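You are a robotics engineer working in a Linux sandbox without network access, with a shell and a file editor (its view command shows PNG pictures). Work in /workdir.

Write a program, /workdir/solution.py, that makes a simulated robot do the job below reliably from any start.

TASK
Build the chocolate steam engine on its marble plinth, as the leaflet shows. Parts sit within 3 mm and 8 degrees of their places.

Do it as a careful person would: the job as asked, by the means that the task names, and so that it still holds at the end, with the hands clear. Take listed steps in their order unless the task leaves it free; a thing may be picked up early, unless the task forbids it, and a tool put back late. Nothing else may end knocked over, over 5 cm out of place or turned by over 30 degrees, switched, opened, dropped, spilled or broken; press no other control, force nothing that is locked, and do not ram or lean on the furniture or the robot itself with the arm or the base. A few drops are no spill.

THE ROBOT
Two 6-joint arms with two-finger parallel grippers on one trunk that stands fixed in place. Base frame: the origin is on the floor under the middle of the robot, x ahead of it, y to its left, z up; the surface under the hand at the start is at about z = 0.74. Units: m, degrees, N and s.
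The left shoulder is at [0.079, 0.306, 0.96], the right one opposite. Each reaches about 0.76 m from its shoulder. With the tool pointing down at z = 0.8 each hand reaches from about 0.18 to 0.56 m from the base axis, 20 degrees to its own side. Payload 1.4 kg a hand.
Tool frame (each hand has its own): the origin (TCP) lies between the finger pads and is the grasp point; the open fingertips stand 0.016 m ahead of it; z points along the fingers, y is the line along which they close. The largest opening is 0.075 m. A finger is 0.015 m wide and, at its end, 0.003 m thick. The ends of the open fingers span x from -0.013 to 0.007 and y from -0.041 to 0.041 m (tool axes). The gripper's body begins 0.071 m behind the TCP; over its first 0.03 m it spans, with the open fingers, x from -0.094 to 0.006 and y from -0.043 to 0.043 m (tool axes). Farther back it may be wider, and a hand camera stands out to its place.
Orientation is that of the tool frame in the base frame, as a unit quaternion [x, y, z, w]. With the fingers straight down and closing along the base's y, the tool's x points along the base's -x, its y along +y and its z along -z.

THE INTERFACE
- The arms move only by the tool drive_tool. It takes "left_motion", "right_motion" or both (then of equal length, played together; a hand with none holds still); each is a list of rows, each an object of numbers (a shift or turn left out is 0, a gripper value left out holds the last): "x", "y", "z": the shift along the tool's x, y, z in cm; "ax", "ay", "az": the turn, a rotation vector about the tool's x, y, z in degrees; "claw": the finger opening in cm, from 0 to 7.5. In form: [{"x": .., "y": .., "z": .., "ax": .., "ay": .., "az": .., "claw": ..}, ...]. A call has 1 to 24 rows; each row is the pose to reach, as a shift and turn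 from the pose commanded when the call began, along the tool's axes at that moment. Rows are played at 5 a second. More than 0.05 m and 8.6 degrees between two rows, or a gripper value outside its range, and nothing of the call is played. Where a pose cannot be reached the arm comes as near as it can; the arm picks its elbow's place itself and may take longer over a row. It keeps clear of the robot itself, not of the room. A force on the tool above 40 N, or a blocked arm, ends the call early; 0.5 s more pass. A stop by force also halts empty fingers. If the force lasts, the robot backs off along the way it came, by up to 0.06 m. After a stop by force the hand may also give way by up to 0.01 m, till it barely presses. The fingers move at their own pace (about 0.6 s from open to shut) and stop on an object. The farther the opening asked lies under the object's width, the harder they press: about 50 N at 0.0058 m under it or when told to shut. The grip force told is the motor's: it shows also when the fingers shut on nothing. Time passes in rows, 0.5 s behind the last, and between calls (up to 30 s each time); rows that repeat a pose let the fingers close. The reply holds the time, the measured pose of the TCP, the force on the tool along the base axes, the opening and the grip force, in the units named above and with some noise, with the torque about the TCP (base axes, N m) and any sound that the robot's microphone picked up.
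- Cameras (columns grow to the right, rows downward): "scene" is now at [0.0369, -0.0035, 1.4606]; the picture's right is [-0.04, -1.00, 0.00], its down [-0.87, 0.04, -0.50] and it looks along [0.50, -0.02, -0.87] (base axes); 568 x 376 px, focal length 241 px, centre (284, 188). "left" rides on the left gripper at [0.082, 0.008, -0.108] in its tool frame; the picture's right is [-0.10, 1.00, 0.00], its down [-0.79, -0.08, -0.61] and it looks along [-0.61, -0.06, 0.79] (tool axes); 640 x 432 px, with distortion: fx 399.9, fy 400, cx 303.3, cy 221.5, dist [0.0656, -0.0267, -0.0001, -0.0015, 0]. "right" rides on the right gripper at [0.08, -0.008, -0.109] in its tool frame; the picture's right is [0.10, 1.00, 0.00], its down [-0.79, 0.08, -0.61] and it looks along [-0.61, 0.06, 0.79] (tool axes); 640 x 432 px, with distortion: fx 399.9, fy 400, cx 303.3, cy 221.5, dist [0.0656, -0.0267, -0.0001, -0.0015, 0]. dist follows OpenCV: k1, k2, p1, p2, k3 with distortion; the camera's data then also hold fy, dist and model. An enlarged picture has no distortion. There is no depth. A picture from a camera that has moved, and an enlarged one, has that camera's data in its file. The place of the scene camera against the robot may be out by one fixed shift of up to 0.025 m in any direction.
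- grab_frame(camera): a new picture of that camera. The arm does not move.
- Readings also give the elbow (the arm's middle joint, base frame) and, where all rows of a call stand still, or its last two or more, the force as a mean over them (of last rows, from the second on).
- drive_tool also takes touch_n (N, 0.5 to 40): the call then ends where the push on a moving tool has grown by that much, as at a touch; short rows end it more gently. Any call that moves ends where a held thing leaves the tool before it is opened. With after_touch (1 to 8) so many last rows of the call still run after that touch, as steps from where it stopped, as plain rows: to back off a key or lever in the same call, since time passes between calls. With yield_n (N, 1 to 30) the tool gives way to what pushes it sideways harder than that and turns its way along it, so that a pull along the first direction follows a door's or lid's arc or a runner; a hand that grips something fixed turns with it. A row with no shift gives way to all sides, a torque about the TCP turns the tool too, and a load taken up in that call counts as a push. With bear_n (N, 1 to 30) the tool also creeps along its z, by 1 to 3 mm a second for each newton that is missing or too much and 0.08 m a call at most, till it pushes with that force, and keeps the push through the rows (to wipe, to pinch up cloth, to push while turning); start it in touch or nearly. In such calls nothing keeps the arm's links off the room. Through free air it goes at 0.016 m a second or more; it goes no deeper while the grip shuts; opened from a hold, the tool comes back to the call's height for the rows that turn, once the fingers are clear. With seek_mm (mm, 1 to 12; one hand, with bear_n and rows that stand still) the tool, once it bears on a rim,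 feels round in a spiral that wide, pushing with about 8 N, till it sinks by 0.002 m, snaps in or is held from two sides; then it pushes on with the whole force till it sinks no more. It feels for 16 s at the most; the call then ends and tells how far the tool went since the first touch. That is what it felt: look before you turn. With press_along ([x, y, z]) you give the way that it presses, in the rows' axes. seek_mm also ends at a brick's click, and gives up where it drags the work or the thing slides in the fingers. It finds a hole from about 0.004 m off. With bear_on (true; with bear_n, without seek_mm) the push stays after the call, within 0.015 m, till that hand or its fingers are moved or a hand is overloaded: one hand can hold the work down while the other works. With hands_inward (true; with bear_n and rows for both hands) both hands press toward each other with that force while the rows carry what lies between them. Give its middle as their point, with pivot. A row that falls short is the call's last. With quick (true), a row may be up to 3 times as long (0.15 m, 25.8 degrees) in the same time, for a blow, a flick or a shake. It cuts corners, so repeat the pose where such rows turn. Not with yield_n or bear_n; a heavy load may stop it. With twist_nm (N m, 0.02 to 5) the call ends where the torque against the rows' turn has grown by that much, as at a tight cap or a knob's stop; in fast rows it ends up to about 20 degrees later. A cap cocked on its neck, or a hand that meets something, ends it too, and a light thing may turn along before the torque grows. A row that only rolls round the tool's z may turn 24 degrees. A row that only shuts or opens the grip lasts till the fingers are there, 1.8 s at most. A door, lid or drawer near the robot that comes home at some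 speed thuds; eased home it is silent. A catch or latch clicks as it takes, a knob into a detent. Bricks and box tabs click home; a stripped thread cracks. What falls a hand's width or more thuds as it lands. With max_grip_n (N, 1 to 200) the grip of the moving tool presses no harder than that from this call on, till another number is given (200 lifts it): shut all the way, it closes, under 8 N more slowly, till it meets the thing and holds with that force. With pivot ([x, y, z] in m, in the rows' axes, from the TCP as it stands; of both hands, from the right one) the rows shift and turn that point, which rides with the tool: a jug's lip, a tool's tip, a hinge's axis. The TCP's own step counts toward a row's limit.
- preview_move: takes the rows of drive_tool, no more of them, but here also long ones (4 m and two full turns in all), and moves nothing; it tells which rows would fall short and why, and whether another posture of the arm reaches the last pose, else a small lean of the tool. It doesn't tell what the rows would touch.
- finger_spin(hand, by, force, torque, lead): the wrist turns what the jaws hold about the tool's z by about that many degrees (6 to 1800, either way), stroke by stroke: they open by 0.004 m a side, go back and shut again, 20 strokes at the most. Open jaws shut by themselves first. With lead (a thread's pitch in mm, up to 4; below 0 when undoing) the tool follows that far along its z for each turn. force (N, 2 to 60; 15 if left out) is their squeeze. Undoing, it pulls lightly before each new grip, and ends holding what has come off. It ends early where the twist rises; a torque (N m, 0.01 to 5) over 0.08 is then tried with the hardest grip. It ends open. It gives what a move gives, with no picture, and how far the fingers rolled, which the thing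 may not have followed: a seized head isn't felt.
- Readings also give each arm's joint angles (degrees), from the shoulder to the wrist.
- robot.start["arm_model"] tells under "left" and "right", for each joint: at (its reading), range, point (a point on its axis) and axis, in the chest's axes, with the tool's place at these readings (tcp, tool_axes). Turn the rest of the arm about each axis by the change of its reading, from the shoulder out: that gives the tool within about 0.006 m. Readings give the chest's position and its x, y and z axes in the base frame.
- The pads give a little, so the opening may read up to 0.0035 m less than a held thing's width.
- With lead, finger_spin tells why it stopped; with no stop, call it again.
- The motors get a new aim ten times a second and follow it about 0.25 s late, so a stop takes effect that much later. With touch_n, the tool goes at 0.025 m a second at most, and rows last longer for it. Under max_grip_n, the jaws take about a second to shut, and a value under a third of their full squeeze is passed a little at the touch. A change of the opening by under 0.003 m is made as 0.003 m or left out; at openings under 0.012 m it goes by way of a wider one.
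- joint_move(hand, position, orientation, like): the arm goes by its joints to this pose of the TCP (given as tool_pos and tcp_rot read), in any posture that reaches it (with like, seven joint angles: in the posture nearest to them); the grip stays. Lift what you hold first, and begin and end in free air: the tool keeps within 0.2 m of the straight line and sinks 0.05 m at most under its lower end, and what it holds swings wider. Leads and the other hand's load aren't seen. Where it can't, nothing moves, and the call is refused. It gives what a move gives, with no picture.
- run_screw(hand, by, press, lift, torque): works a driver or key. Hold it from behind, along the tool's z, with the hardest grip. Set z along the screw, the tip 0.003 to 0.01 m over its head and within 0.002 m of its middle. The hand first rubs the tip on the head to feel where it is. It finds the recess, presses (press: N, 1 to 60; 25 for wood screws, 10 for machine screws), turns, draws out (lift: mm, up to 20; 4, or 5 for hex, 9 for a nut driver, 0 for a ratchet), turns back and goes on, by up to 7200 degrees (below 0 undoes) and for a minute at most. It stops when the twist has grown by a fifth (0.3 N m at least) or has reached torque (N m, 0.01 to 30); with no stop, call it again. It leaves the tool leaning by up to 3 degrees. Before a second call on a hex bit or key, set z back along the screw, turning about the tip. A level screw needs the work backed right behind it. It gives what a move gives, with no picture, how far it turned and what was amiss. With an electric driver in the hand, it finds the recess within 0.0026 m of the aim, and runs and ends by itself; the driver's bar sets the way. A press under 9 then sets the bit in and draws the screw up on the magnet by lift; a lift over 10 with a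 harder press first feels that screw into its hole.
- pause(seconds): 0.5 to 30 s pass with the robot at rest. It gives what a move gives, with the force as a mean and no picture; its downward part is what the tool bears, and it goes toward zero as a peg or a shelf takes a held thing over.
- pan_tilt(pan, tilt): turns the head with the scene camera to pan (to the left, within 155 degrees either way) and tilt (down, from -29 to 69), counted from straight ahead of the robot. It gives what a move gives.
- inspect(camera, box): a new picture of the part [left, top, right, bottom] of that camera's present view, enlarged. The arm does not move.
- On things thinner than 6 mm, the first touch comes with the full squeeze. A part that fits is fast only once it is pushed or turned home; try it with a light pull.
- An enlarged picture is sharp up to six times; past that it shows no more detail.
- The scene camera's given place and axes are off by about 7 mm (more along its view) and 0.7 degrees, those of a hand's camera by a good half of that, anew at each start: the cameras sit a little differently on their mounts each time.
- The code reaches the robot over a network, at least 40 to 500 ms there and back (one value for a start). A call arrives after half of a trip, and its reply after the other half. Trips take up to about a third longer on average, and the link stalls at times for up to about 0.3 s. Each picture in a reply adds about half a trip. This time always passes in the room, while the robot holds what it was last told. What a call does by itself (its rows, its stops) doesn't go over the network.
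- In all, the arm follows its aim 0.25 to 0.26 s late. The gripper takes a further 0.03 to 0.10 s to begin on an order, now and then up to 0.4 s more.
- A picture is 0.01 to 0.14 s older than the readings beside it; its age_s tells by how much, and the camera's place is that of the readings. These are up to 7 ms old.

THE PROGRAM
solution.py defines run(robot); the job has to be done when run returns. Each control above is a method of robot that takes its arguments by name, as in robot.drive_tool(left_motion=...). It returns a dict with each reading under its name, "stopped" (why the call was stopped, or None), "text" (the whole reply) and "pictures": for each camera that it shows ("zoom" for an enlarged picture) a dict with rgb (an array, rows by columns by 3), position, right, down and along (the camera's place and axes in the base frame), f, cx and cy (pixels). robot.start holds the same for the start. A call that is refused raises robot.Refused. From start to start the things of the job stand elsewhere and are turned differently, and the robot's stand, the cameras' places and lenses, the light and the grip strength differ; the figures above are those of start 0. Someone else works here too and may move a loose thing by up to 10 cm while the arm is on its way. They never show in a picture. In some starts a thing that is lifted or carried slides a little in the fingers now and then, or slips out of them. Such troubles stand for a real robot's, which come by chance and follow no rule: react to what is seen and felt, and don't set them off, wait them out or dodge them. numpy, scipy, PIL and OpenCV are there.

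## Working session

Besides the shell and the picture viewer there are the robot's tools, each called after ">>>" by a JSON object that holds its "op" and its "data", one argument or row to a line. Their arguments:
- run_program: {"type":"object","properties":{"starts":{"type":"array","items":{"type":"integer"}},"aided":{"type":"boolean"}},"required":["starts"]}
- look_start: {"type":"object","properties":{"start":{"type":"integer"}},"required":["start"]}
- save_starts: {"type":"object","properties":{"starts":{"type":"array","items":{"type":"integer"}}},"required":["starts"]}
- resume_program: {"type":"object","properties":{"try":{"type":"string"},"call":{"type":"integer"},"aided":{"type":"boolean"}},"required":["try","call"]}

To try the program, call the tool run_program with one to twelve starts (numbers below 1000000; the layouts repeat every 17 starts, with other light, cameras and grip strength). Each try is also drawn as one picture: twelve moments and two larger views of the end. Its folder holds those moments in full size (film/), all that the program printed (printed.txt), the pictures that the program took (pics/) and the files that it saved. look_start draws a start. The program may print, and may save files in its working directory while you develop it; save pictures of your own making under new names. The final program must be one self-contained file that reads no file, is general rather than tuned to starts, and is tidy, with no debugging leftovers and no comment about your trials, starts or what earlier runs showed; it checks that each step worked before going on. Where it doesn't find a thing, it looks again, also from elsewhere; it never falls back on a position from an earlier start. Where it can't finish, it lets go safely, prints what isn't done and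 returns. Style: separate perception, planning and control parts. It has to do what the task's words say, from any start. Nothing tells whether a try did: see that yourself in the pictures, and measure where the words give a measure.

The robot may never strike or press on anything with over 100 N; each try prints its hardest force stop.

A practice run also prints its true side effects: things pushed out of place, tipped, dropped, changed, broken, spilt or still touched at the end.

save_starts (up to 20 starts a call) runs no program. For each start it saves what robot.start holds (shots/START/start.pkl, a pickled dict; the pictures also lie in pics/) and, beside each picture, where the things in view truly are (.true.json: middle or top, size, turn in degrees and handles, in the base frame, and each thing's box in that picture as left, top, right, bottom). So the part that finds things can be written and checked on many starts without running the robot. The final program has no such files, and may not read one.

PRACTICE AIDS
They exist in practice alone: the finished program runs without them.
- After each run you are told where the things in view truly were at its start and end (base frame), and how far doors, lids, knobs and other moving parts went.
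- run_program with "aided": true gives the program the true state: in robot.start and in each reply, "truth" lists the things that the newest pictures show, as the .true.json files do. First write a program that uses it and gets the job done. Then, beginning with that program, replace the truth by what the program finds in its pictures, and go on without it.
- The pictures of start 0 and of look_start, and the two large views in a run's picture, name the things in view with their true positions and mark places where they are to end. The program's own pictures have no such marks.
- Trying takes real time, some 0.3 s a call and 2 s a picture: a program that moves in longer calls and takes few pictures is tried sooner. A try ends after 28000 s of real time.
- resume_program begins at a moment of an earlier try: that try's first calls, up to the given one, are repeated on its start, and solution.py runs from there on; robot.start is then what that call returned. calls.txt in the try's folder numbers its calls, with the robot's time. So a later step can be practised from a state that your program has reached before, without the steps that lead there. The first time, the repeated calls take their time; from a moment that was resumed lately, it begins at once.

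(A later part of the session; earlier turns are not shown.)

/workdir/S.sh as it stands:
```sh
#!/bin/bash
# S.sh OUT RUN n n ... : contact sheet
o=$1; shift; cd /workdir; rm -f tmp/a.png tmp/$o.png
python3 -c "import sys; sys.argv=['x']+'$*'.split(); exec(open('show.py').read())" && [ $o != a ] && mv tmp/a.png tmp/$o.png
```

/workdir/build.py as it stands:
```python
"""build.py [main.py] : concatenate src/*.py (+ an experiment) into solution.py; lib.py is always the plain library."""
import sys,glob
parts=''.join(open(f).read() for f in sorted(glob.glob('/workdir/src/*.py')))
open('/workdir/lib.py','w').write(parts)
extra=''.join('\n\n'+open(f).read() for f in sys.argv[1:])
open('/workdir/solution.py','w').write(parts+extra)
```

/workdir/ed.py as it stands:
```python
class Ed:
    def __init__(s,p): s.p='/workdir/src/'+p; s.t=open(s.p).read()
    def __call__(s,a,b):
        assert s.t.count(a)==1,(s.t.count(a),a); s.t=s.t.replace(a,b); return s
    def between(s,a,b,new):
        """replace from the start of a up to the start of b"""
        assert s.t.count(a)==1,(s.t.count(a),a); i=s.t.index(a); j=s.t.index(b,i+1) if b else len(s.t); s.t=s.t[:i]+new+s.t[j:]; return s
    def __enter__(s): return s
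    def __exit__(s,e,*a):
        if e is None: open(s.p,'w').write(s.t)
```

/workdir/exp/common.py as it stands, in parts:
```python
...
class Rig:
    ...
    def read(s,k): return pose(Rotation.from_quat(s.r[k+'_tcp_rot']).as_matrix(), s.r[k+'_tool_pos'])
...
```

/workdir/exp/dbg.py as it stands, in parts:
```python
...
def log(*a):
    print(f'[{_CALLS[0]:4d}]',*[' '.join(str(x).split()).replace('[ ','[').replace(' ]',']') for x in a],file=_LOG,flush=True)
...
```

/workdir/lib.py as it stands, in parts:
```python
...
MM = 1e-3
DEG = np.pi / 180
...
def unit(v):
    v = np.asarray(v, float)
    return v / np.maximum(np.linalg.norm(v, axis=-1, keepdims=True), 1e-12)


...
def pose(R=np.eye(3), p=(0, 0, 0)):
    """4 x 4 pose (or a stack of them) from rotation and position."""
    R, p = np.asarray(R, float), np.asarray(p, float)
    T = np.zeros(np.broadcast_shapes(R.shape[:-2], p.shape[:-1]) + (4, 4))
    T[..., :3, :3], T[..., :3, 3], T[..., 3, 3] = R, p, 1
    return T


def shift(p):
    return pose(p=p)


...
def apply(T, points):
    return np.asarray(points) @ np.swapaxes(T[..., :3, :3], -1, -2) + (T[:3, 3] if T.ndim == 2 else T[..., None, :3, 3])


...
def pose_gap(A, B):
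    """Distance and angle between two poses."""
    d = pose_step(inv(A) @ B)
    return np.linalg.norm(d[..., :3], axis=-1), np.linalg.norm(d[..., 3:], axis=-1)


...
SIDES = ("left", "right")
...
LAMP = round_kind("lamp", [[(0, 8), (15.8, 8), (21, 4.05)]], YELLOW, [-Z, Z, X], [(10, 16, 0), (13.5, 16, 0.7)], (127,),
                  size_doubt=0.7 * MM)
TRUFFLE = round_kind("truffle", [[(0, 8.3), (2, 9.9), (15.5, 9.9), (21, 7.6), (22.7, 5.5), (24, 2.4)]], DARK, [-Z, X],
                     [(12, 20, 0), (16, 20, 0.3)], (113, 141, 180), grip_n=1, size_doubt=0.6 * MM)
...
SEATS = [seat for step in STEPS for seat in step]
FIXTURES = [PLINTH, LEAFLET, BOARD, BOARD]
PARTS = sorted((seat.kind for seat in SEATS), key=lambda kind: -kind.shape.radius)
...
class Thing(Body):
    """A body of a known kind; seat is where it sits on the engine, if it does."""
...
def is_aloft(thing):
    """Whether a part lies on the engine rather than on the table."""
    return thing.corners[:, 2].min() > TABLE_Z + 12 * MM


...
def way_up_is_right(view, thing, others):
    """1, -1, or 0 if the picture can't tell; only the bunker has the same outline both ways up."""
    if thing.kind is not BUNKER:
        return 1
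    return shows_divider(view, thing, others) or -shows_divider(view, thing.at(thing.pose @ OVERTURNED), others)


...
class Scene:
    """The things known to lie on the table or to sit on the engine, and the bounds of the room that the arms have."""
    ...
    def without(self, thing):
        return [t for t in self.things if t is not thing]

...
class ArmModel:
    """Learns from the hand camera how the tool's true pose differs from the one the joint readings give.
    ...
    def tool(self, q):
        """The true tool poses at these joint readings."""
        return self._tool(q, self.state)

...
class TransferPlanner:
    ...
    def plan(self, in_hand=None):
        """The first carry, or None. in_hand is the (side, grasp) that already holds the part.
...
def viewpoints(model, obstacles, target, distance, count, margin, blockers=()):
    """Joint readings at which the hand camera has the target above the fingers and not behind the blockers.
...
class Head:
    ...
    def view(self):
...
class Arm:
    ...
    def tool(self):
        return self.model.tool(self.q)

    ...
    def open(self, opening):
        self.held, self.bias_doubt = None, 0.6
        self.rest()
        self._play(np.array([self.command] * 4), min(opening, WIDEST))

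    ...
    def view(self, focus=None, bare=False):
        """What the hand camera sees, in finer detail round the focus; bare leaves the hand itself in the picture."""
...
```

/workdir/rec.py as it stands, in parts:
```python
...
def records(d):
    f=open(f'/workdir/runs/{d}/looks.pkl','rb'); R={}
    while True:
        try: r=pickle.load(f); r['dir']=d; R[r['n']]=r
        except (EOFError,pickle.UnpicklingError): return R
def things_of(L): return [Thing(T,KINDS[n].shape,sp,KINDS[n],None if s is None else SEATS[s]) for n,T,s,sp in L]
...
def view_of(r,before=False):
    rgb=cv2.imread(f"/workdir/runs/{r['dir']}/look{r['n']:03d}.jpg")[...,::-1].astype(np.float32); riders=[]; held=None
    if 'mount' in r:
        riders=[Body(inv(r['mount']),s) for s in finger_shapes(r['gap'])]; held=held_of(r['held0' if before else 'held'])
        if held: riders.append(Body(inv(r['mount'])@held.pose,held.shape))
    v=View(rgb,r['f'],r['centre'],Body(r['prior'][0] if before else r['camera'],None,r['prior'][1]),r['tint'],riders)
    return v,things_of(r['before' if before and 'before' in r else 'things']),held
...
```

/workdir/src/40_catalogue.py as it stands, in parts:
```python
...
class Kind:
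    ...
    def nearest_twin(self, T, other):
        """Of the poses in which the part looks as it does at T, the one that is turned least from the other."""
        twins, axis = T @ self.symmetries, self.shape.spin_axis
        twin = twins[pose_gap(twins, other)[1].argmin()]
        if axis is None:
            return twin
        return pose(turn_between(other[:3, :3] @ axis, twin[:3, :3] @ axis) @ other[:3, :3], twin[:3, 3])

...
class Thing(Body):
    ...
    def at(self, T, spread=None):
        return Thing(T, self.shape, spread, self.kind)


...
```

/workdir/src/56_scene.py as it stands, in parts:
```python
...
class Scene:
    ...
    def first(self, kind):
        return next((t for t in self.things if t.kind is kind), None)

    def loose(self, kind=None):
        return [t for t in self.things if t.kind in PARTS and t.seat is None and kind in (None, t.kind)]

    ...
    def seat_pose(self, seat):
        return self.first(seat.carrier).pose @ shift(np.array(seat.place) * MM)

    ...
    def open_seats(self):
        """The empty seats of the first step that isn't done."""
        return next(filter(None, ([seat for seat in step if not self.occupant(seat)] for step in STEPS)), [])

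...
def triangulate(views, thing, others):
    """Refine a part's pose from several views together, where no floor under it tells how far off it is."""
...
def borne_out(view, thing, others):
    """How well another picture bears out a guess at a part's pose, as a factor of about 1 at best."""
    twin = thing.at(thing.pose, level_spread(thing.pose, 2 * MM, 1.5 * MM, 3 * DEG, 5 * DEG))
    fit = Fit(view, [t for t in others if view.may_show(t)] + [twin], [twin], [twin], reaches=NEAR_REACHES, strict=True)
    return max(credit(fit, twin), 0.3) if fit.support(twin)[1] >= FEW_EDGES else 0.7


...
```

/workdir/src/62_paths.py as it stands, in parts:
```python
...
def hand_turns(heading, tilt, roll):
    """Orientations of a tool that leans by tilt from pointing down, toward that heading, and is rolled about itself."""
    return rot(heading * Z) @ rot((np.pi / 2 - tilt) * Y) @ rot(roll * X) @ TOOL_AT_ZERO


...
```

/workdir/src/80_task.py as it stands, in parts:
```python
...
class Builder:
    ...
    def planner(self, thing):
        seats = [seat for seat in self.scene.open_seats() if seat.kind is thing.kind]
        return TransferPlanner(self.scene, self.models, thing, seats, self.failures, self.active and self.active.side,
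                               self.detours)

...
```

```bash
cd /workdir && sed -n '/^\[ 93[0-9]\]/,$p' runs/059_start111/log.txt | cut -c1-150 | grep -v "travel\|settle\|line miss" | head -130
```

```text
[ 930] look165 d=0.1mm 0.1deg sup 0.94  
[ 930] identified roof [-2.7 2. 1.3] 2.8 views 1
[ 935] look166 d=0.5mm 0.0deg sup 0.98  
[ 942] look167 d=0.7mm 0.0deg sup 0.98  
[ 947] CLOSE gap 47.1 F 13.4 moved [0.3 0.4 -0.]
[ 951] look168 d=0.1mm 0.0deg sup 0.97  held 1.00/323 [-0.4 -0.1 1.1 0.1 -1.1 0.1]
[ 951] PLAN roof in hand -> l cost 1.4/0 w48 seat13 (440,181,881) 29v yaw97 0s
[ 955] look169 d=1.9mm 0.1deg sup 0.89  held 0.99/322 [-0.1 -0. 0.1 -0.1 0.2 -0.]
[ 961] look170 d=0.6mm 0.2deg sup 0.85  held 0.99/322 [-0. 0. -0. -0.1 0.1 0.]
[ 963] PRESS -2.5 went [-0.5 0.8 -1.7] F=[2. 1. 3.]
[ 967] look171 d=0.5mm 0.0deg sup 0.87  held 1.00/257 [-0.1 0.1 -0.3 -0.1 0.6 -0.1]
[ 967] LOWERED True [-0.9 0.9 0.7] 0.9
[ 969] OPEN 57.1 gap 56.9 moved [-0.3 0.2 -0.9]
[ 973] look172 d=0.9mm 0.2deg sup 0.91  
[ 973] SEATED True roof [-0.6 -0.5 0.3] 0.1
[ 973] INSPECT
[ 977] look173 d=0.8mm 0.3deg sup 0.94  
[ 977] verdict lamp 0.0 (0.0, 0) False False
[ 977] verdict truffle 0.0 (0.0, 0) False False
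[ 977] verdict truffle 0.0 (0.0, 0) False False
[ 981] look174 d=0.8mm 0.1deg sup 0.92  
[ 981] verdict funnel 0.9746197779117374 (0.84, 148) [0.8 0.6 0.] 0
[ 981] verdict truffle 0.0 (0.0, 0) False False
[ 981] verdict truffle 0.3278189107965684 (0.64, 27) [0.7 -0.3 0.] 0
[ 985] look175 d=1.4mm 0.2deg sup 0.96  
[ 985] verdict truffle 0.0 (0.87, 12) False False
[ 985] verdict truffle 0.0 (0.0, 0) False False
[ 988] look176 d=0.1mm 0.0deg sup 0.95  
[ 988] verdict truffle 0.0 (0.83, 13) False False
[ 993] look177 d=2.1mm 0.2deg sup 0.93  
[ 993] verdict truffle -0.5 (0.76, 43) [1.2 -0.9 6.4] 10
[ 997] look178 d=0.1mm 0.1deg sup 0.93  
[ 997] verdict truffle -0.5 (0.72, 40) [1.4 -1.1 5.9] 3
[1001] look179 d=0.1mm 0.1deg sup 0.93  
[1001] verdict truffle -0.5 (0.74, 41) [1.4 -0.9 6.4] 6
[1001] SEATED False truffle [1.4 -0.9 6.4] 6.5
[1001] TROUBLE the truffle doesn't sit in its place
[1011] ENGINE moved 0.0
[1011] FORGOT []
[1011] SURVEY180 missing []
[1011] INSPECT
[1016] look181 d=0.9mm 0.2deg sup 0.94  
[1016] verdict lamp 0.0 (0.0, 0) False False
[1016] verdict truffle 0.0 (0.0, 0) False False
[1020] look182 d=1.2mm 0.2deg sup 0.86 truf:0.22/58 truf:0.23/85 
[1020] verdict lamp 0.0 (0.0, 0) False False
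[1020] verdict funnel 0.8754027863444179 (0.81, 69) [0.6 0.4 -0.] 1
[1020] verdict truffle 0.1 (0.38, 81) False False
[1025] look183 d=1.0mm 0.2deg sup 0.92  
[1025] verdict funnel 0.9867614832125225 (0.84, 145) [0.7 0.4 0.] 0
[1025] verdict truffle 0.41534239717257404 (0.62, 27) [0.7 -0.5 0.] 0
[1028] look184 d=0.1mm 0.0deg sup 0.91  
[1028] verdict truffle 0.2902054790684147 (0.63, 27) [0.8 -0.4 0.] 0
[1033] look185 d=0.7mm 0.2deg sup 0.92  
[1033] verdict truffle 0.49116454881198524 (0.69, 47) [0.2 -0.6 0.] 0
[1033] SEATED True truffle [0.2 -0.6 0.] 0.1
[1033] PLAN truffle (481,192,829) 7^ yaw-128 -> l cost 4.7/1 w20 seat12 (481,198,853) 15v yaw-113 from (481,195,854) 10v yaw-129 2s
[1037] look186 d=1.3mm 0.3deg sup 0.96  
[1042] look187 d=1.9mm 0.4deg sup 0.91 truf:0.44/57 
[1047] look188 d=1.1mm 0.3deg sup 0.95  
[1052] look189 d=1.0mm 0.3deg sup 0.91 truf:0.31/76 
[1052] identified truffle [-11.3 0.1 1.] 109.0 views 4
[1052] PLAN truffle (469,203,847) 69v yaw176 -> None 10s
[1052] TROUBLE there is no way to take the truffle to its place
[1063] ENGINE moved 0.0
[1063] FORGOT []
[1063] SURVEY190 missing []
[1063] INSPECT
[1067] look191 d=1.6mm 0.2deg sup 0.93  
[1067] verdict lamp 0.0 (0.0, 0) False False
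[1067] verdict truffle 0.0 (0.0, 0) False False
[1071] look192 d=1.8mm 0.4deg sup 0.95  
[1071] verdict lamp 0.0 (1.0, 10) False False
[1071] verdict truffle 0.64 (0.77, 33) [0.9 -0.9 0.1] 0
[1076] look193 d=1.0mm 0.2deg sup 0.92  
[1076] verdict truffle 0.23288440204972863 (0.57, 30) [1. -0.4 0.] 0
[1079] look194 d=0.0mm 0.0deg sup 0.92  
[1079] verdict truffle 0.17597055443048143 (0.59, 28) [0.8 -0.6 0.] 0
[1084] look195 d=1.4mm 0.2deg sup 0.91 truf:0.24/50 
[1084] verdict truffle 0.4682613138827753 (0.7, 49) [0.5 -0.8 0.] 0
[1084] SEATED True truffle [0.5 -0.8 0.] 0.1
[1084] PLAN truffle (469,202,847) 69v yaw176 -> None 11s
[1088] look196 d=0.5mm 0.2deg sup 0.90  
[1092] look197 d=2.2mm 0.5deg sup 0.90 truf:0.40/73 
[1096] look198 d=2.3mm 0.3deg sup 0.94  
[1101] look199 d=1.1mm 0.4deg sup 0.89 truf:0.41/76 
[1101] identified truffle [12.5 2.6 -5.5] 47.9 views 4
[1101] PLAN truffle (479,205,832) 65^ yaw-160 -> None 21s
[1101] TROUBLE the truffle is out of reach
[1111] ENGINE moved 0.0
[1111] FORGOT []
[1111] SURVEY200 missing []
[1111] INSPECT
[1115] look201 d=1.1mm 0.2deg sup 0.93  
[1115] verdict lamp 0.0 (0.0, 0) False False
[1115] verdict funnel 0.9859842916445969 (0.87, 156) [0.6 0.4 0.] 0
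[1115] verdict truffle 0.0 (0.0, 0) False False
[1119] look202 d=0.8mm 0.2deg sup 0.91  
[1119] verdict truffle 0.19479551852565163 (0.54, 30) [0.8 -0.4 0.] 0
[1124] look203 d=2.0mm 0.3deg sup 0.94  
[1124] verdict lamp 0.0 (1.0, 12) False False
[1124] verdict truffle 0.54 (0.9, 27) [0.9 -0.9 0.1] 0
[1127] look204 d=0.1mm 0.0deg sup 0.95  
[1127] verdict truffle 0.56 (0.88, 28) [0.9 -1. 0.1] 0
[1127] SEATED True truffle [0.9 -1. 0.1] 0.1
[1127] PLAN truffle (477,204,831) 64^ yaw-158 -> None 20s
[1132] look205 d=1.0mm 0.2deg sup 0.95  
[1137] look206 d=1.1mm 0.3deg sup 0.92 truf:0.40/60 
[1141] look207 d=2.1mm 0.2deg sup 0.92  
[1145] look208 d=0.9mm 0.0deg sup 0.91  
[1145] identified truffle [2.1 -0.4 -0.9] 1.9 views 4
[1145] PLAN truffle (480,203,830) 63^ yaw-159 -> None 22s
[1145] TROUBLE the truffle is out of reach
[1156] ENGINE moved 0.0
[1156] FORGOT []
[1156] SURVEY209 missing []
[1156] INSPECT
[1160] look210 d=1.4mm 0.3deg sup 0.95  
[1160] verdict lamp 0.0 (0.0, 0) False False
[1160] verdict truffle 0.0 (0.0, 0) False False
[1164] look211 d=0.9mm 0.2deg sup 0.91 truf:0.54/29 
[1164] verdict truffle 0.18347153549097392 (0.58, 32) [0.9 -0.5 0.] 0
[1169] look212 d=0.9mm 0.2deg sup 0.93  
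[1169] verdict lamp 0.76 (0.99, 38) [0.6 0.2 -0.] 0
[1169] verdict funnel 0.4149772090602588 (0.69, 31) [0.7 0.2 -0.] 0
[1169] verdict truffle 0.74 (0.78, 41) [0.4 -1. 0.] 0
[1172] look213 d=0.1mm 0.0deg sup 0.94  
[1172] verdict truffle 0.72 (0.72, 42) [0.5 -1.2 0.1] 0
[1172] SEATED True truffle [0.5 -1.2 0.1] 0.1
[1172] PLAN truffle (480,204,830) 67^ yaw-163 -> None 21s
```

```bash
cd /workdir && sed -n '/^\[ 8[4-9][0-9]\]/,/^\[ 930\]/p' runs/059_start111/log.txt | cut -c1-150 | grep -v "travel\|settle\|line miss" | head -48; ./S.sh b 059_start111 crop 176 177 178 179 182 187 189 197 199 >/dev/null 2>&1; cat show.py | head -40
```

```text
[ 840] CLOSE gap 18.6 F 2.5 moved [-0. -1.2 -1.3]
[ 844] look147 d=6.1mm 0.3deg sup 0.77  held 0.98/95 [0.1 0.1 0.7 0.2 -1.1 -0.]
[ 844] PLAN truffle in hand -> l cost 0.8/0 w20 seat11 (483,168,854) 0v yaw143 0s
[ 848] look148 d=1.0mm 0.3deg sup 0.92  held 0.95/94 [0. 0. 0. 0.1 -0.2 -0.]
[ 852] look149 d=0.9mm 0.1deg sup 0.89  held 0.69/95 [-0. -0. 0. 0.1 0.1 0.]
[ 857] look150 d=1.2mm 0.1deg sup 0.90  held 0.76/95 [-0. 0. 0. -0. 0.1 0.]
[ 862] look151 d=0.2mm 0.1deg sup 0.91  held 0.75/95 [0. 0. -0. 0.1 -0. 0.]
[ 867] look152 d=0.7mm 0.1deg sup 0.90  held 0.76/71 [-0.2 -0.2 -0.2 0.5 -0.3 0.]
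[ 867] LOWERED True [-0.2 -0.2 -0.5] 0.8
[ 869] OPEN 27.0 gap 26.7 moved [-0.8 -0.1 -0.2]
[ 873] look153 d=0.6mm 0.2deg sup 0.90  
[ 873] verdict truffle 0.44162080142460547 (0.74, 99) [-0. 0. 0.] 0
[ 877] look154 d=1.3mm 0.4deg sup 0.88 truf:0.51/70 
[ 877] verdict truffle 0.24672188740587442 (0.6, 65) [0.8 -0.4 0.] 0
[ 882] look155 d=1.9mm 0.4deg sup 0.88  
[ 882] verdict truffle 0.1 (0.57, 82) False False
[ 886] look156 d=1.3mm 0.3deg sup 0.88  
[ 886] verdict truffle 0.1 (0.62, 81) False False
[ 886] SEATED True truffle [0.5 -0.2 -0.1] 0.3
[ 886] STRAIGHTEN truffle [-2.5 1.6 0.] 2.9
[ 890] look157 d=1.9mm 0.2deg sup 0.85  
[ 894] look158 d=1.8mm 0.3deg sup 0.96  
[ 894] SLIDE truffle left cost 5.9 w20+10 (479,195,852) 0v yaw-128
[ 898] look159 d=0.8mm 0.2deg sup 0.85  
[ 902] look160 d=1.0mm 0.1deg sup 0.84  
[ 906] look161 d=0.4mm 0.1deg sup 0.84  
[ 907] FROM gap 30.6
[ 910] CLOSE gap 18.3 F 3.7 moved [1.1 1.1 0.4]
[ 914] OPEN 30.4 gap 30.3 moved [-0.1 0.3 -0.4]
[ 918] look162 d=1.4mm 0.1deg sup 0.85  
[ 918] verdict truffle 0.5466036624335535 (0.79, 68) [0.7 -0.6 0.] 0
[ 922] look163 d=1.8mm 0.1deg sup 0.87  
[ 922] verdict truffle 0.3612760297354781 (0.74, 73) [1.5 -1.6 0.1] 0
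[ 926] look164 d=0.9mm 0.3deg sup 0.93  
[ 926] verdict truffle 0.62 (0.83, 31) [1.4 -1.2 0.1] 0
[ 926] SEATED True truffle [1.4 -1.2 0.1] 0.2
[ 926] STRAIGHTENED truffle [0.3 0.1 -0.] 1.8
[ 926] PLAN roof (649,459,748) 2^ yaw102 -> l cost 2.2/1 w48 seat13 (440,180,880) 30v yaw97 from (644,458,768) 32v yaw-168 0s
[ 930] look165 d=0.1mm 0.1deg sup 0.94  
"""show.py RUNDIR n1 n2 ... [RUNDIR n ...] [crop|@kind[:half]] [raw] : contact sheet of look overlays"""
import sys; sys.path.insert(0,'/workdir')
from rec import *
ims=[];names=[]; crop='crop' in sys.argv; at=None; half=150
for a in sys.argv[1:]:
    if a in('crop','raw'): continue
    if a[0]=='@': at,*h=a[1:].split(':'); half=int(h[0]) if h else 150; continue
    if '_' in a: R=records(a); continue
    r=R[int(a)]; im=picture(r); v,T,held=view_of(r)
    if 'raw' in sys.argv: im=overlay(v,[])
    if at:
        P=[v.project(t.centre) for t in T+([v.placed_riders()[-1]] if held else []) if (t.kind if hasattr(t,'kind') else held.kind).name.startswith(at) and v.local(t.centre)[2]>0]
        c=min(P,key=lambda p:np.linalg.norm(p-(600,400))) if P else np.array([600,400]); c=np.clip(c.astype(int),half,v.size-half); im=im[c[1]-half:c[1]+half,c[0]-half:c[0]+half]
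    ims.append(im[150:650,280:940] if crop else im); names.append(a)
sheet(ims,names,*((4,340) if at else ()))
```

View /workdir/tmp/b.png

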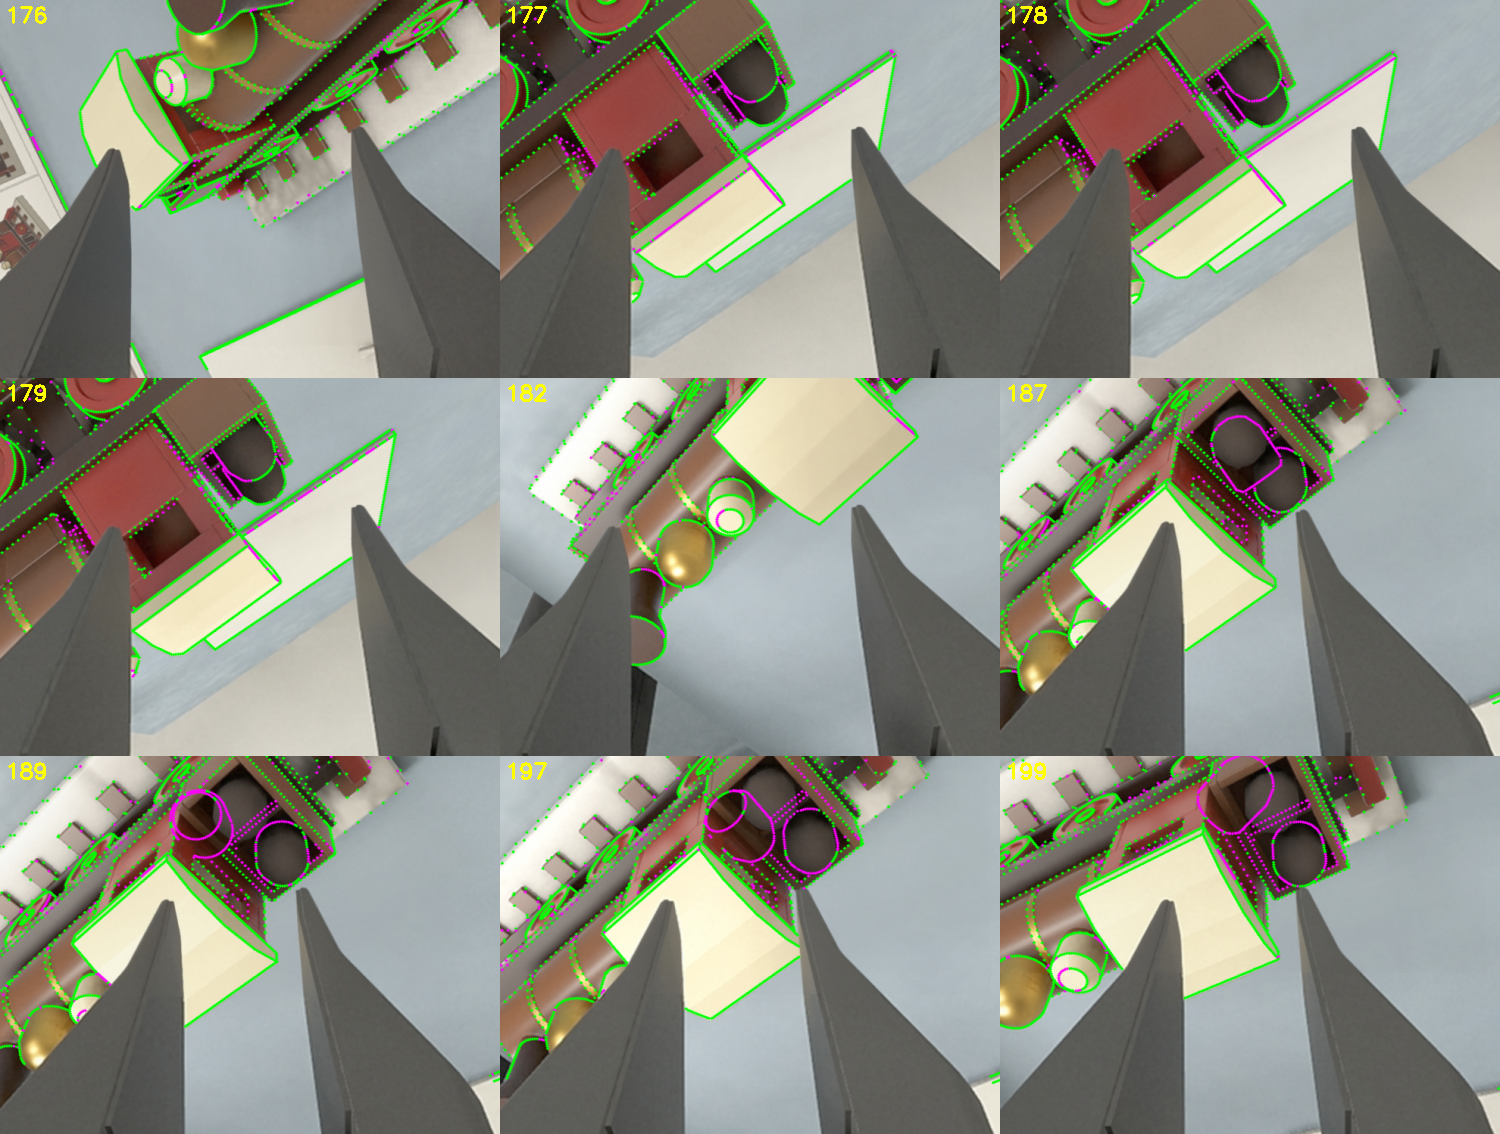

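```bash
cd /workdir && cat rec.py | head -40; ls runs/059_start111 | grep state09; cat > tmp/t.py <<'E'
import sys,pickle; sys.path.insert(0,'/workdir')
from lib import *
np.set_printoptions(precision=2,suppress=True,linewidth=200)
K={k.name:k for k in FIXTURES+PARTS}
def load(p):
    S=pickle.load(open(p,'rb')); sc=Scene(); sc.things=[Thing(T,K[n].shape,sp,K[n],None if s is None else SEATS[s]) for n,T,s,sp in S['things']]
    ms={}
    for side,(state,cov,mount,last_q,tint,q,gap,held) in S['arms'].items():
        m=ArmModel(side); m.state,m.covariance,m.mount,m.last_q=state,cov,mount,last_q; ms[side]=m
    return sc,ms
if __name__=='__main__':
  sc,ms=load('runs/059_start111/state0973.pkl')
  for t in [t for t in sc.things if t.kind in(TRUFFLE,LAMP)]:
    for side in SIDES:
        m=ms[side]
        for d in(0.23,0.27,0.31):
            V=viewpoints(m,sc.obstacles,t.centre,d,3,45*MM,sc.without(t))
            print(t.kind.name,t.centre,side,d,[unit((m.tool(q)@m.mount)[:3,3]-t.centre) for q in V])
E
python3 -c "exec(open('tmp/t.py').read())"
```

```text
"""Recorded looks of a run, as views again."""
import sys; sys.path.insert(0,'/workdir')
from lib import *
import pickle,glob,time
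np.set_printoptions(precision=2,suppress=True,linewidth=200)
U=np.r_[[1e3]*3,[1/DEG]*3]
KINDS={k.name:k for k in FIXTURES+PARTS}
def records(d):
    f=open(f'/workdir/runs/{d}/looks.pkl','rb'); R={}
    while True:
        try: r=pickle.load(f); r['dir']=d; R[r['n']]=r
        except (EOFError,pickle.UnpicklingError): return R
def things_of(L): return [Thing(T,KINDS[n].shape,sp,KINDS[n],None if s is None else SEATS[s]) for n,T,s,sp in L]
def held_of(h): return h and Thing(h[1],KINDS[h[0]].shape,kind=KINDS[h[0]])
def view_of(r,before=False):
    rgb=cv2.imread(f"/workdir/runs/{r['dir']}/look{r['n']:03d}.jpg")[...,::-1].astype(np.float32); riders=[]; held=None
    if 'mount' in r:
        riders=[Body(inv(r['mount']),s) for s in finger_shapes(r['gap'])]; held=held_of(r['held0' if before else 'held'])
        if held: riders.append(Body(inv(r['mount'])@held.pose,held.shape))
    v=View(rgb,r['f'],r['centre'],Body(r['prior'][0] if before else r['camera'],None,r['prior'][1]),r['tint'],riders)
    return v,things_of(r['before' if before and 'before' in r else 'things']),held
def overlay(view,edges):
    im=(255*(np.clip(view.smooth,0,255)/255.)**.7).astype(np.uint8)
    for e in edges:
        if not len(e.points): continue
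        loc,miss,w=e.match(.5*MM)
        for u,k in zip(view.pixels(loc),w): cv2.circle(im,tuple(int(round(c*8)) for c in u),11,(0,255,0) if k>.2 else (255,0,255),-1,cv2.LINE_AA,3)
    return im[...,::-1].copy()
def picture(r):
    v,T,held=view_of(r); shown=[t for t in T if v.may_show(t)]; E=[Edges(v,t,shown,2*MM) for t in shown]
    if held:
        b=v.placed_riders()[-1]; v.riders=v.riders[:-1]; E.append(Edges(v,b,shown+[b],2*MM))
    return overlay(v,E)
def sheet(ims,names,cols=None,w=None):
    cols=cols or (1 if len(ims)==1 else 2 if len(ims)<=4 else 3); w=w or (1100 if cols==1 else 680 if cols==2 else 500); out=[]
    for im,n in zip(ims,names):
        im=cv2.resize(im,(w,int(w*ims[0].shape[0]/ims[0].shape[1])),interpolation=cv2.INTER_AREA); cv2.putText(im,str(n),(5,22),0,.7,(0,255,255),2); out.append(im)
    while len(out)%cols: out.append(0*out[0])
    cv2.imwrite('/workdir/tmp/a.png',np.vstack([np.hstack(out[i:i+cols]) for i in range(0,len(out),cols)]))
state0926.pkl
state0951.pkl
state0973.pkl
lamp [0.31 0.16 0.82] left 0.23 [array([-0.62,  0.08,  0.78]), array([-0.37,  0.7 ,  0.61]), array([-0.78, -0.18,  0.6 ])]
lamp [0.31 0.16 0.82] left 0.27 [array([-0.33,  0.23,  0.91]), array([-0.23, -0.34,  0.91]), array([0.1 , 0.38, 0.92])]
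lamp [0.31 0.16 0.82] left 0.31 [array([-0.33,  0.23,  0.91]), array([-0.23, -0.34,  0.91]), array([0.1 , 0.38, 0.92])]
lamp [0.31 0.16 0.82] right 0.23 [array([-0.42, -0.64,  0.64]), array([-0.79, -0.06,  0.61]), array([ 0.06, -0.93,  0.36])]
lamp [0.31 0.16 0.82] right 0.27 [array([ 0.01, -0.39,  0.92]), array([-0.4 , -0.18,  0.9 ]), array([-0.35, -0.73,  0.59])]
lamp [0.31 0.16 0.82] right 0.31 [array([ 0.11, -0.38,  0.92]), array([-0.4 , -0.18,  0.9 ]), array([-0.35, -0.73,  0.59])]
truffle [0.48 0.19 0.83] left 0.23 [array([-0.15,  0.87,  0.47]), array([-0.65,  0.31,  0.69]), array([-0.15,  0.87,  0.47])]
truffle [0.48 0.19 0.83] left 0.27 [array([-0.69,  0.37,  0.62]), array([-0.38,  0.25,  0.89]), array([0.  , 0.39, 0.92])]
truffle [0.48 0.19 0.83] left 0.31 [array([-0.69,  0.37,  0.62]), array([-0.38,  0.25,  0.89]), array([-0.55,  0.37,  0.75])]
truffle [0.48 0.19 0.83] right 0.23 [array([-0.06, -0.5 ,  0.86]), array([-0.18, -0.79,  0.58]), array([ 0.43, -0.73,  0.53])]
truffle [0.48 0.19 0.83] right 0.27 [array([-0.06, -0.5 ,  0.86]), array([-0.18, -0.79,  0.58]), array([ 0.43, -0.73,  0.53])]
truffle [0.48 0.19 0.83] right 0.31 [array([-0.06, -0.5 ,  0.86]), array([-0.18, -0.79,  0.58]), array([ 0.37, -0.8 ,  0.47])]
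truffle [0.48 0.17 0.83] left 0.23 [array([-0.36, -0.48,  0.8 ]), array([-0.26,  0.29,  0.92]), array([0.05, 0.45, 0.89])]
truffle [0.48 0.17 0.83] left 0.27 [array([-0.36, -0.48,  0.8 ]), array([-0.26,  0.29,  0.92]), array([0.05, 0.45, 0.89])]
truffle [0.48 0.17 0.83] left 0.31 [array([-0.36, -0.48,  0.8 ]), array([-0.26,  0.29,  0.92]), array([0.05, 0.45, 0.89])]
truffle [0.48 0.17 0.83] right 0.23 [array([ 0.16, -0.56,  0.81]), array([-0.55, -0.66,  0.52]), array([ 0.09, -0.93,  0.36])]
truffle [0.48 0.17 0.83] right 0.27 [array([-0.2 , -0.46,  0.86]), array([-0.2 , -0.79,  0.58]), array([ 0.41, -0.74,  0.53])]
truffle [0.48 0.17 0.83] right 0.31 [array([-0.2 , -0.46,  0.86]), array([-0.2 , -0.79,  0.58]), array([ 0.35, -0.81,  0.47])]
```

```bash
cd /workdir && python3 - <<'E'
exec(open('/workdir/ed.py').read())
with Ed('62_paths.py') as R:
    R("""    They are as unlike each other, and the readings of the last look, as may be.
""","""    They are as unlike each other, and the readings of the last look, as may be; where room is scarce, farther off.
""")
    R("""    angles = np.meshgrid(np.arange(-45, 46, 15), np.arange(-15, 61, 15), np.arange(-105, 106, 15))
    swing, tilt, roll = np.reshape(angles, (3, -1, 1)) * DEG
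    R = hand_turns(outward + swing, tilt, roll)
    tools = pose(R, target - R @ apply(model.mount, distance * unit([0, -0.25, 1])))
""","""    grid = np.meshgrid(np.arange(-45, 46, 15), np.arange(-15, 61, 15), np.arange(-105, 106, 15), (0, 40 * MM))
    swing, tilt, roll, farther = np.reshape(grid, (4, -1, 1))
    aims = apply(model.mount, (distance + farther) * unit([0, -0.25, 1]))
    tools = pose(hand_turns(outward + swing * DEG, tilt * DEG, roll * DEG), target) @ shift(-aims)
""")
    R("distance + 0.04, count, margin, blockers) if distance < 0.35 else []","distance + 0.08, count, margin, blockers) if distance < 0.32 else []")
    R("""    last_sight = unit(""","""    worth -= 0.1 * np.abs(q[:, 4:]).sum(1) + farther[fine, 0] / (60 * MM)
    last_sight = unit(""")
    R("np.minimum(novelty, 2.5) + worth - 0.1 * np.abs(q[:, 4:]).sum(1))])","np.minimum(novelty, 2.5) + worth)])")
with Ed('56_scene.py') as R:
    R("""    if share < 0.85:
        astray""","""    if share < 0.85 and not in_line_with_twin(view, home, others):
        astray""")
    R('''def judge_seating(view, scene, thing, seat):
''','''def in_line_with_twin(view, thing, others):
    """Whether the picture has another part of that kind just behind or before it, whose outline may pass for its own."""
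    sight, twins = unit(thing.centre - view.eye), [t for t in others if t.kind is thing.kind]
    return any(np.linalg.norm(np.cross(twin.centre - thing.centre, sight)) < thing.shape.radius for twin in twins)


def judge_seating(view, scene, thing, seat):
''')
    R('''    def add(self, thing):
''','''    def seats_near(self, thing):
        """The open seats for a loose part that it lies on or beside, the nearest first."""
        gaps = {s: pose_gap(thing.pose, self.seat_pose(s))[0] for s in self.open_seats() if s.kind is thing.kind}
        return sorted((seat for seat in gaps if gaps[seat] < 25 * MM), key=gaps.get)

    def add(self, thing):
''')
with Ed('80_task.py') as R:
    R("""        if is_aloft(thing):
            triangulate(earlier, thing, others)
""","""        if is_aloft(thing):
            homes = [thing.at(self.scene.seat_pose(seat)) for seat in self.scene.seats_near(thing)]
            homes = [home for home in homes if sum(way_up_is_right(view, home, others) for view in earlier) >= 0]
            best = max([thing] + homes, key=lambda guess: np.prod([borne_out(view, guess, others) for view in earlier]))
            thing.pose = thing.kind.nearest_twin(best.pose, thing.pose)
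            triangulate(earlier, thing, others)
""")
    R("""            planner = self.planner(thing)
            transfer = planner.plan()
            near = [seat for seat in planner.seats if pose_gap(thing.pose, self.scene.seat_pose(seat))[0] < 8 * MM]
""","""            transfer, near = self.planner(thing).plan(), self.scene.seats_near(thing)
""")
E
grep -n "^class Seat" -B1 src/40_catalogue.py; python3 build.py; python3 -c "exec(open('tmp/t.py').read())" | grep truffle
cat > tmp/t2.py <<'E'
from rec import *
R=records('059_start111')
for n in (177,178,179):
    v,T,_=view_of(R[n]); sc=Scene(); sc.things=T
    for t in [t for t in T if t.kind is TRUFFLE]: print(n,SEATS.index(t.seat),in_line_with_twin(v,t,sc.without(t)),judge_seating(v,sc,t,t.seat)[0],TRUFFLE.shape.radius)
import pickle
for ns,st in(((186,187,188,189),1063),((196,197,198,199),1111),((205,206,207,208),1156)):
    V=[view_of(R[n])[0] for n in ns]; sc=Scene(); sc.things=things_of(pickle.load(open(f'runs/059_start111/state{st:04d}.pkl','rb'))['things'])
    t=sc.loose(TRUFFLE)[0]; o=sc.without(t)
    for g in [t]+[t.at(sc.seat_pose(s)) for s in sc.seats_near(t)]: print(ns,g.pose[:3,3]*1e3,np.array([borne_out(v,g,o) for v in V]))
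E
python3 -c "exec(open('tmp/t2.py').read())"
```

```text
207-@dataclass(eq=False)
208:class Seat:
truffle [0.48 0.19 0.83] left 0.23 [array([-0.69,  0.37,  0.62]), array([-0.38,  0.25,  0.89]), array([0.  , 0.39, 0.92])]
truffle [0.48 0.19 0.83] left 0.27 [array([-0.69,  0.37,  0.62]), array([-0.38,  0.25,  0.89]), array([0.  , 0.39, 0.92])]
truffle [0.48 0.19 0.83] left 0.31 [array([-0.69,  0.37,  0.62]), array([-0.38,  0.25,  0.89]), array([-0.55,  0.37,  0.75])]
truffle [0.48 0.19 0.83] right 0.23 [array([-0.06, -0.5 ,  0.86]), array([-0.18, -0.79,  0.58]), array([ 0.43, -0.73,  0.53])]
truffle [0.48 0.19 0.83] right 0.27 [array([-0.06, -0.5 ,  0.86]), array([-0.18, -0.79,  0.58]), array([ 0.43, -0.73,  0.53])]
truffle [0.48 0.19 0.83] right 0.31 [array([-0.06, -0.5 ,  0.86]), array([-0.18, -0.79,  0.58]), array([ 0.37, -0.8 ,  0.47])]
truffle [0.48 0.17 0.83] left 0.23 [array([-0.36, -0.48,  0.8 ]), array([-0.26,  0.29,  0.92]), array([0.05, 0.45, 0.89])]
truffle [0.48 0.17 0.83] left 0.27 [array([-0.36, -0.48,  0.8 ]), array([-0.26,  0.29,  0.92]), array([0.05, 0.45, 0.89])]
truffle [0.48 0.17 0.83] left 0.31 [array([-0.36, -0.48,  0.8 ]), array([-0.26,  0.29,  0.92]), array([0.05, 0.45, 0.89])]
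truffle [0.48 0.17 0.83] right 0.23 [array([ 0.16, -0.56,  0.81]), array([-0.55, -0.66,  0.52]), array([-0.37, -0.54,  0.76])]
truffle [0.48 0.17 0.83] right 0.27 [array([-0.2 , -0.46,  0.86]), array([-0.2 , -0.79,  0.58]), array([ 0.41, -0.74,  0.53])]
truffle [0.48 0.17 0.83] right 0.31 [array([-0.2 , -0.46,  0.86]), array([-0.2 , -0.79,  0.58]), array([ 0.35, -0.81,  0.47])]
177 12 True 0.1827117185312867 0.014590750494748377
177 11 True 0.4013837674444435 0.014590750494748377
178 12 True 0.20113903072019532 0.014590750494748377
178 11 True 0.4501357620916464 0.014590750494748377
179 12 True 0.17968297482879647 0.014590750494748377
179 11 True 0.46706182052942796 0.014590750494748377
(186, 187, 188, 189) [468.55 203.16 846.68] [0.3 0.3 0.5 0.3]
(196, 197, 198, 199) [479.08 204.61 831.84] [0.3  0.31 0.43 0.31]
(196, 197, 198, 199) [479.28 193.91 823.03] [0.3  0.42 0.51 0.3 ]
(205, 206, 207, 208) [479.7  203.46 829.85] [0.63 0.3  0.46 0.3 ]
(205, 206, 207, 208) [479.34 193.92 823.13] [0.74 0.3  0.54 0.3 ]
```

```bash
cd /workdir && ls runs/059_start114/film; python3 -c "
from PIL import Image; import glob
print(Image.open('runs/059_start114/film.png').size)
for f in sorted(glob.glob('runs/059_start114/film/*'))[-3:]: print(f,Image.open(f).size)"; python3 build.py exp/dbg.py
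```

```text
00_0s.png
01_42s.png
02_87s.png
03_125s.png
04_180s.png
05_250s.png
06_348s.png
07_483s.png
08_667s.png
09_780s.png
10_917s.png
11_1060s.png
(1280, 1000)
runs/059_start114/film/09_780s.png (640, 400)
runs/059_start114/film/10_917s.png (640, 400)
runs/059_start114/film/11_1060s.png (640, 400)
```

View /workdir/runs/059_start114/film.png

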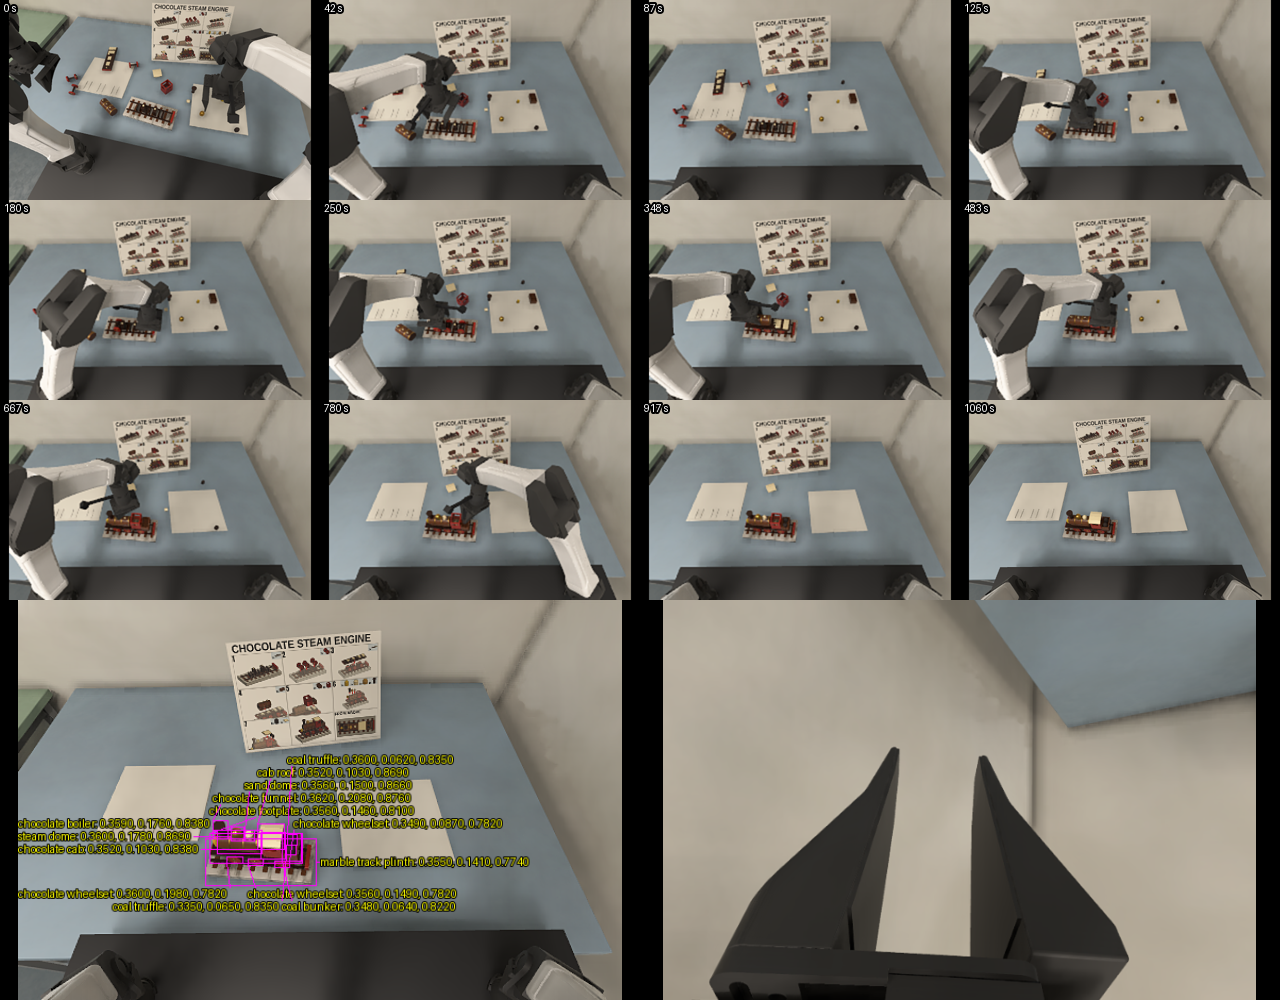

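```bash
cd /workdir && for s in 114 115 116; do sed -n '/INSPECT/h;/INSPECT/!H;${x;p}' runs/059_start$s/log.txt | grep -o "look[0-9]*" | tr -d 'look' | tr '\n' ' '; echo; done; cat > endviews.sh <<'E'
#!/bin/bash
# endviews.sh RUN... : the three pictures of the last inspection, without overlay
cd /workdir; a=""
for r in "$@"; do a="$a $r $(sed -n '/INSPECT/h;/INSPECT/!H;${x;p}' runs/$r/log.txt | grep -o "look[0-9]*" | tr -d 'look' | head -3 | tr '\n' ' ')"; done
./S.sh b $a raw
E
chmod +x endviews.sh; ./endviews.sh 059_start114 059_start115 059_start116
```

```text
143 144 145 146 147 148 149 150 
183 184 185 186 187 188 189 190 191 192 193 
173 174 175 176 177 178 179 180 
```

View /workdir/tmp/b.png

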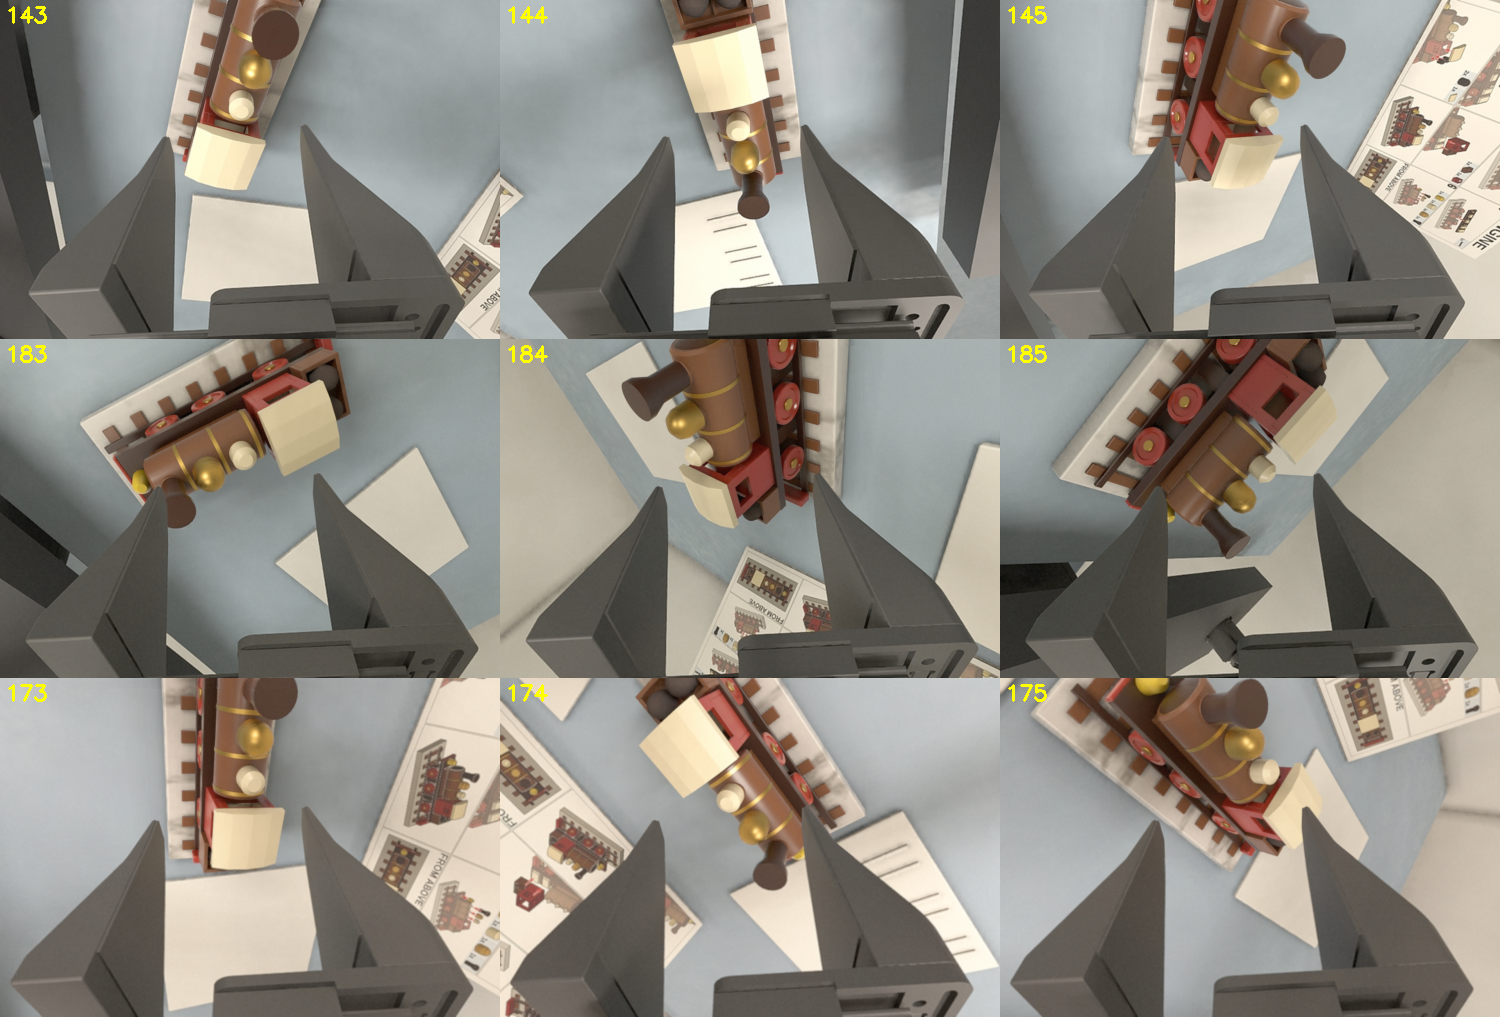

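```bash
cd /workdir && ./S.sh b 059_start114 146 147 148 059_start115 188 190 192 raw crop
```

```text
(no output)
```

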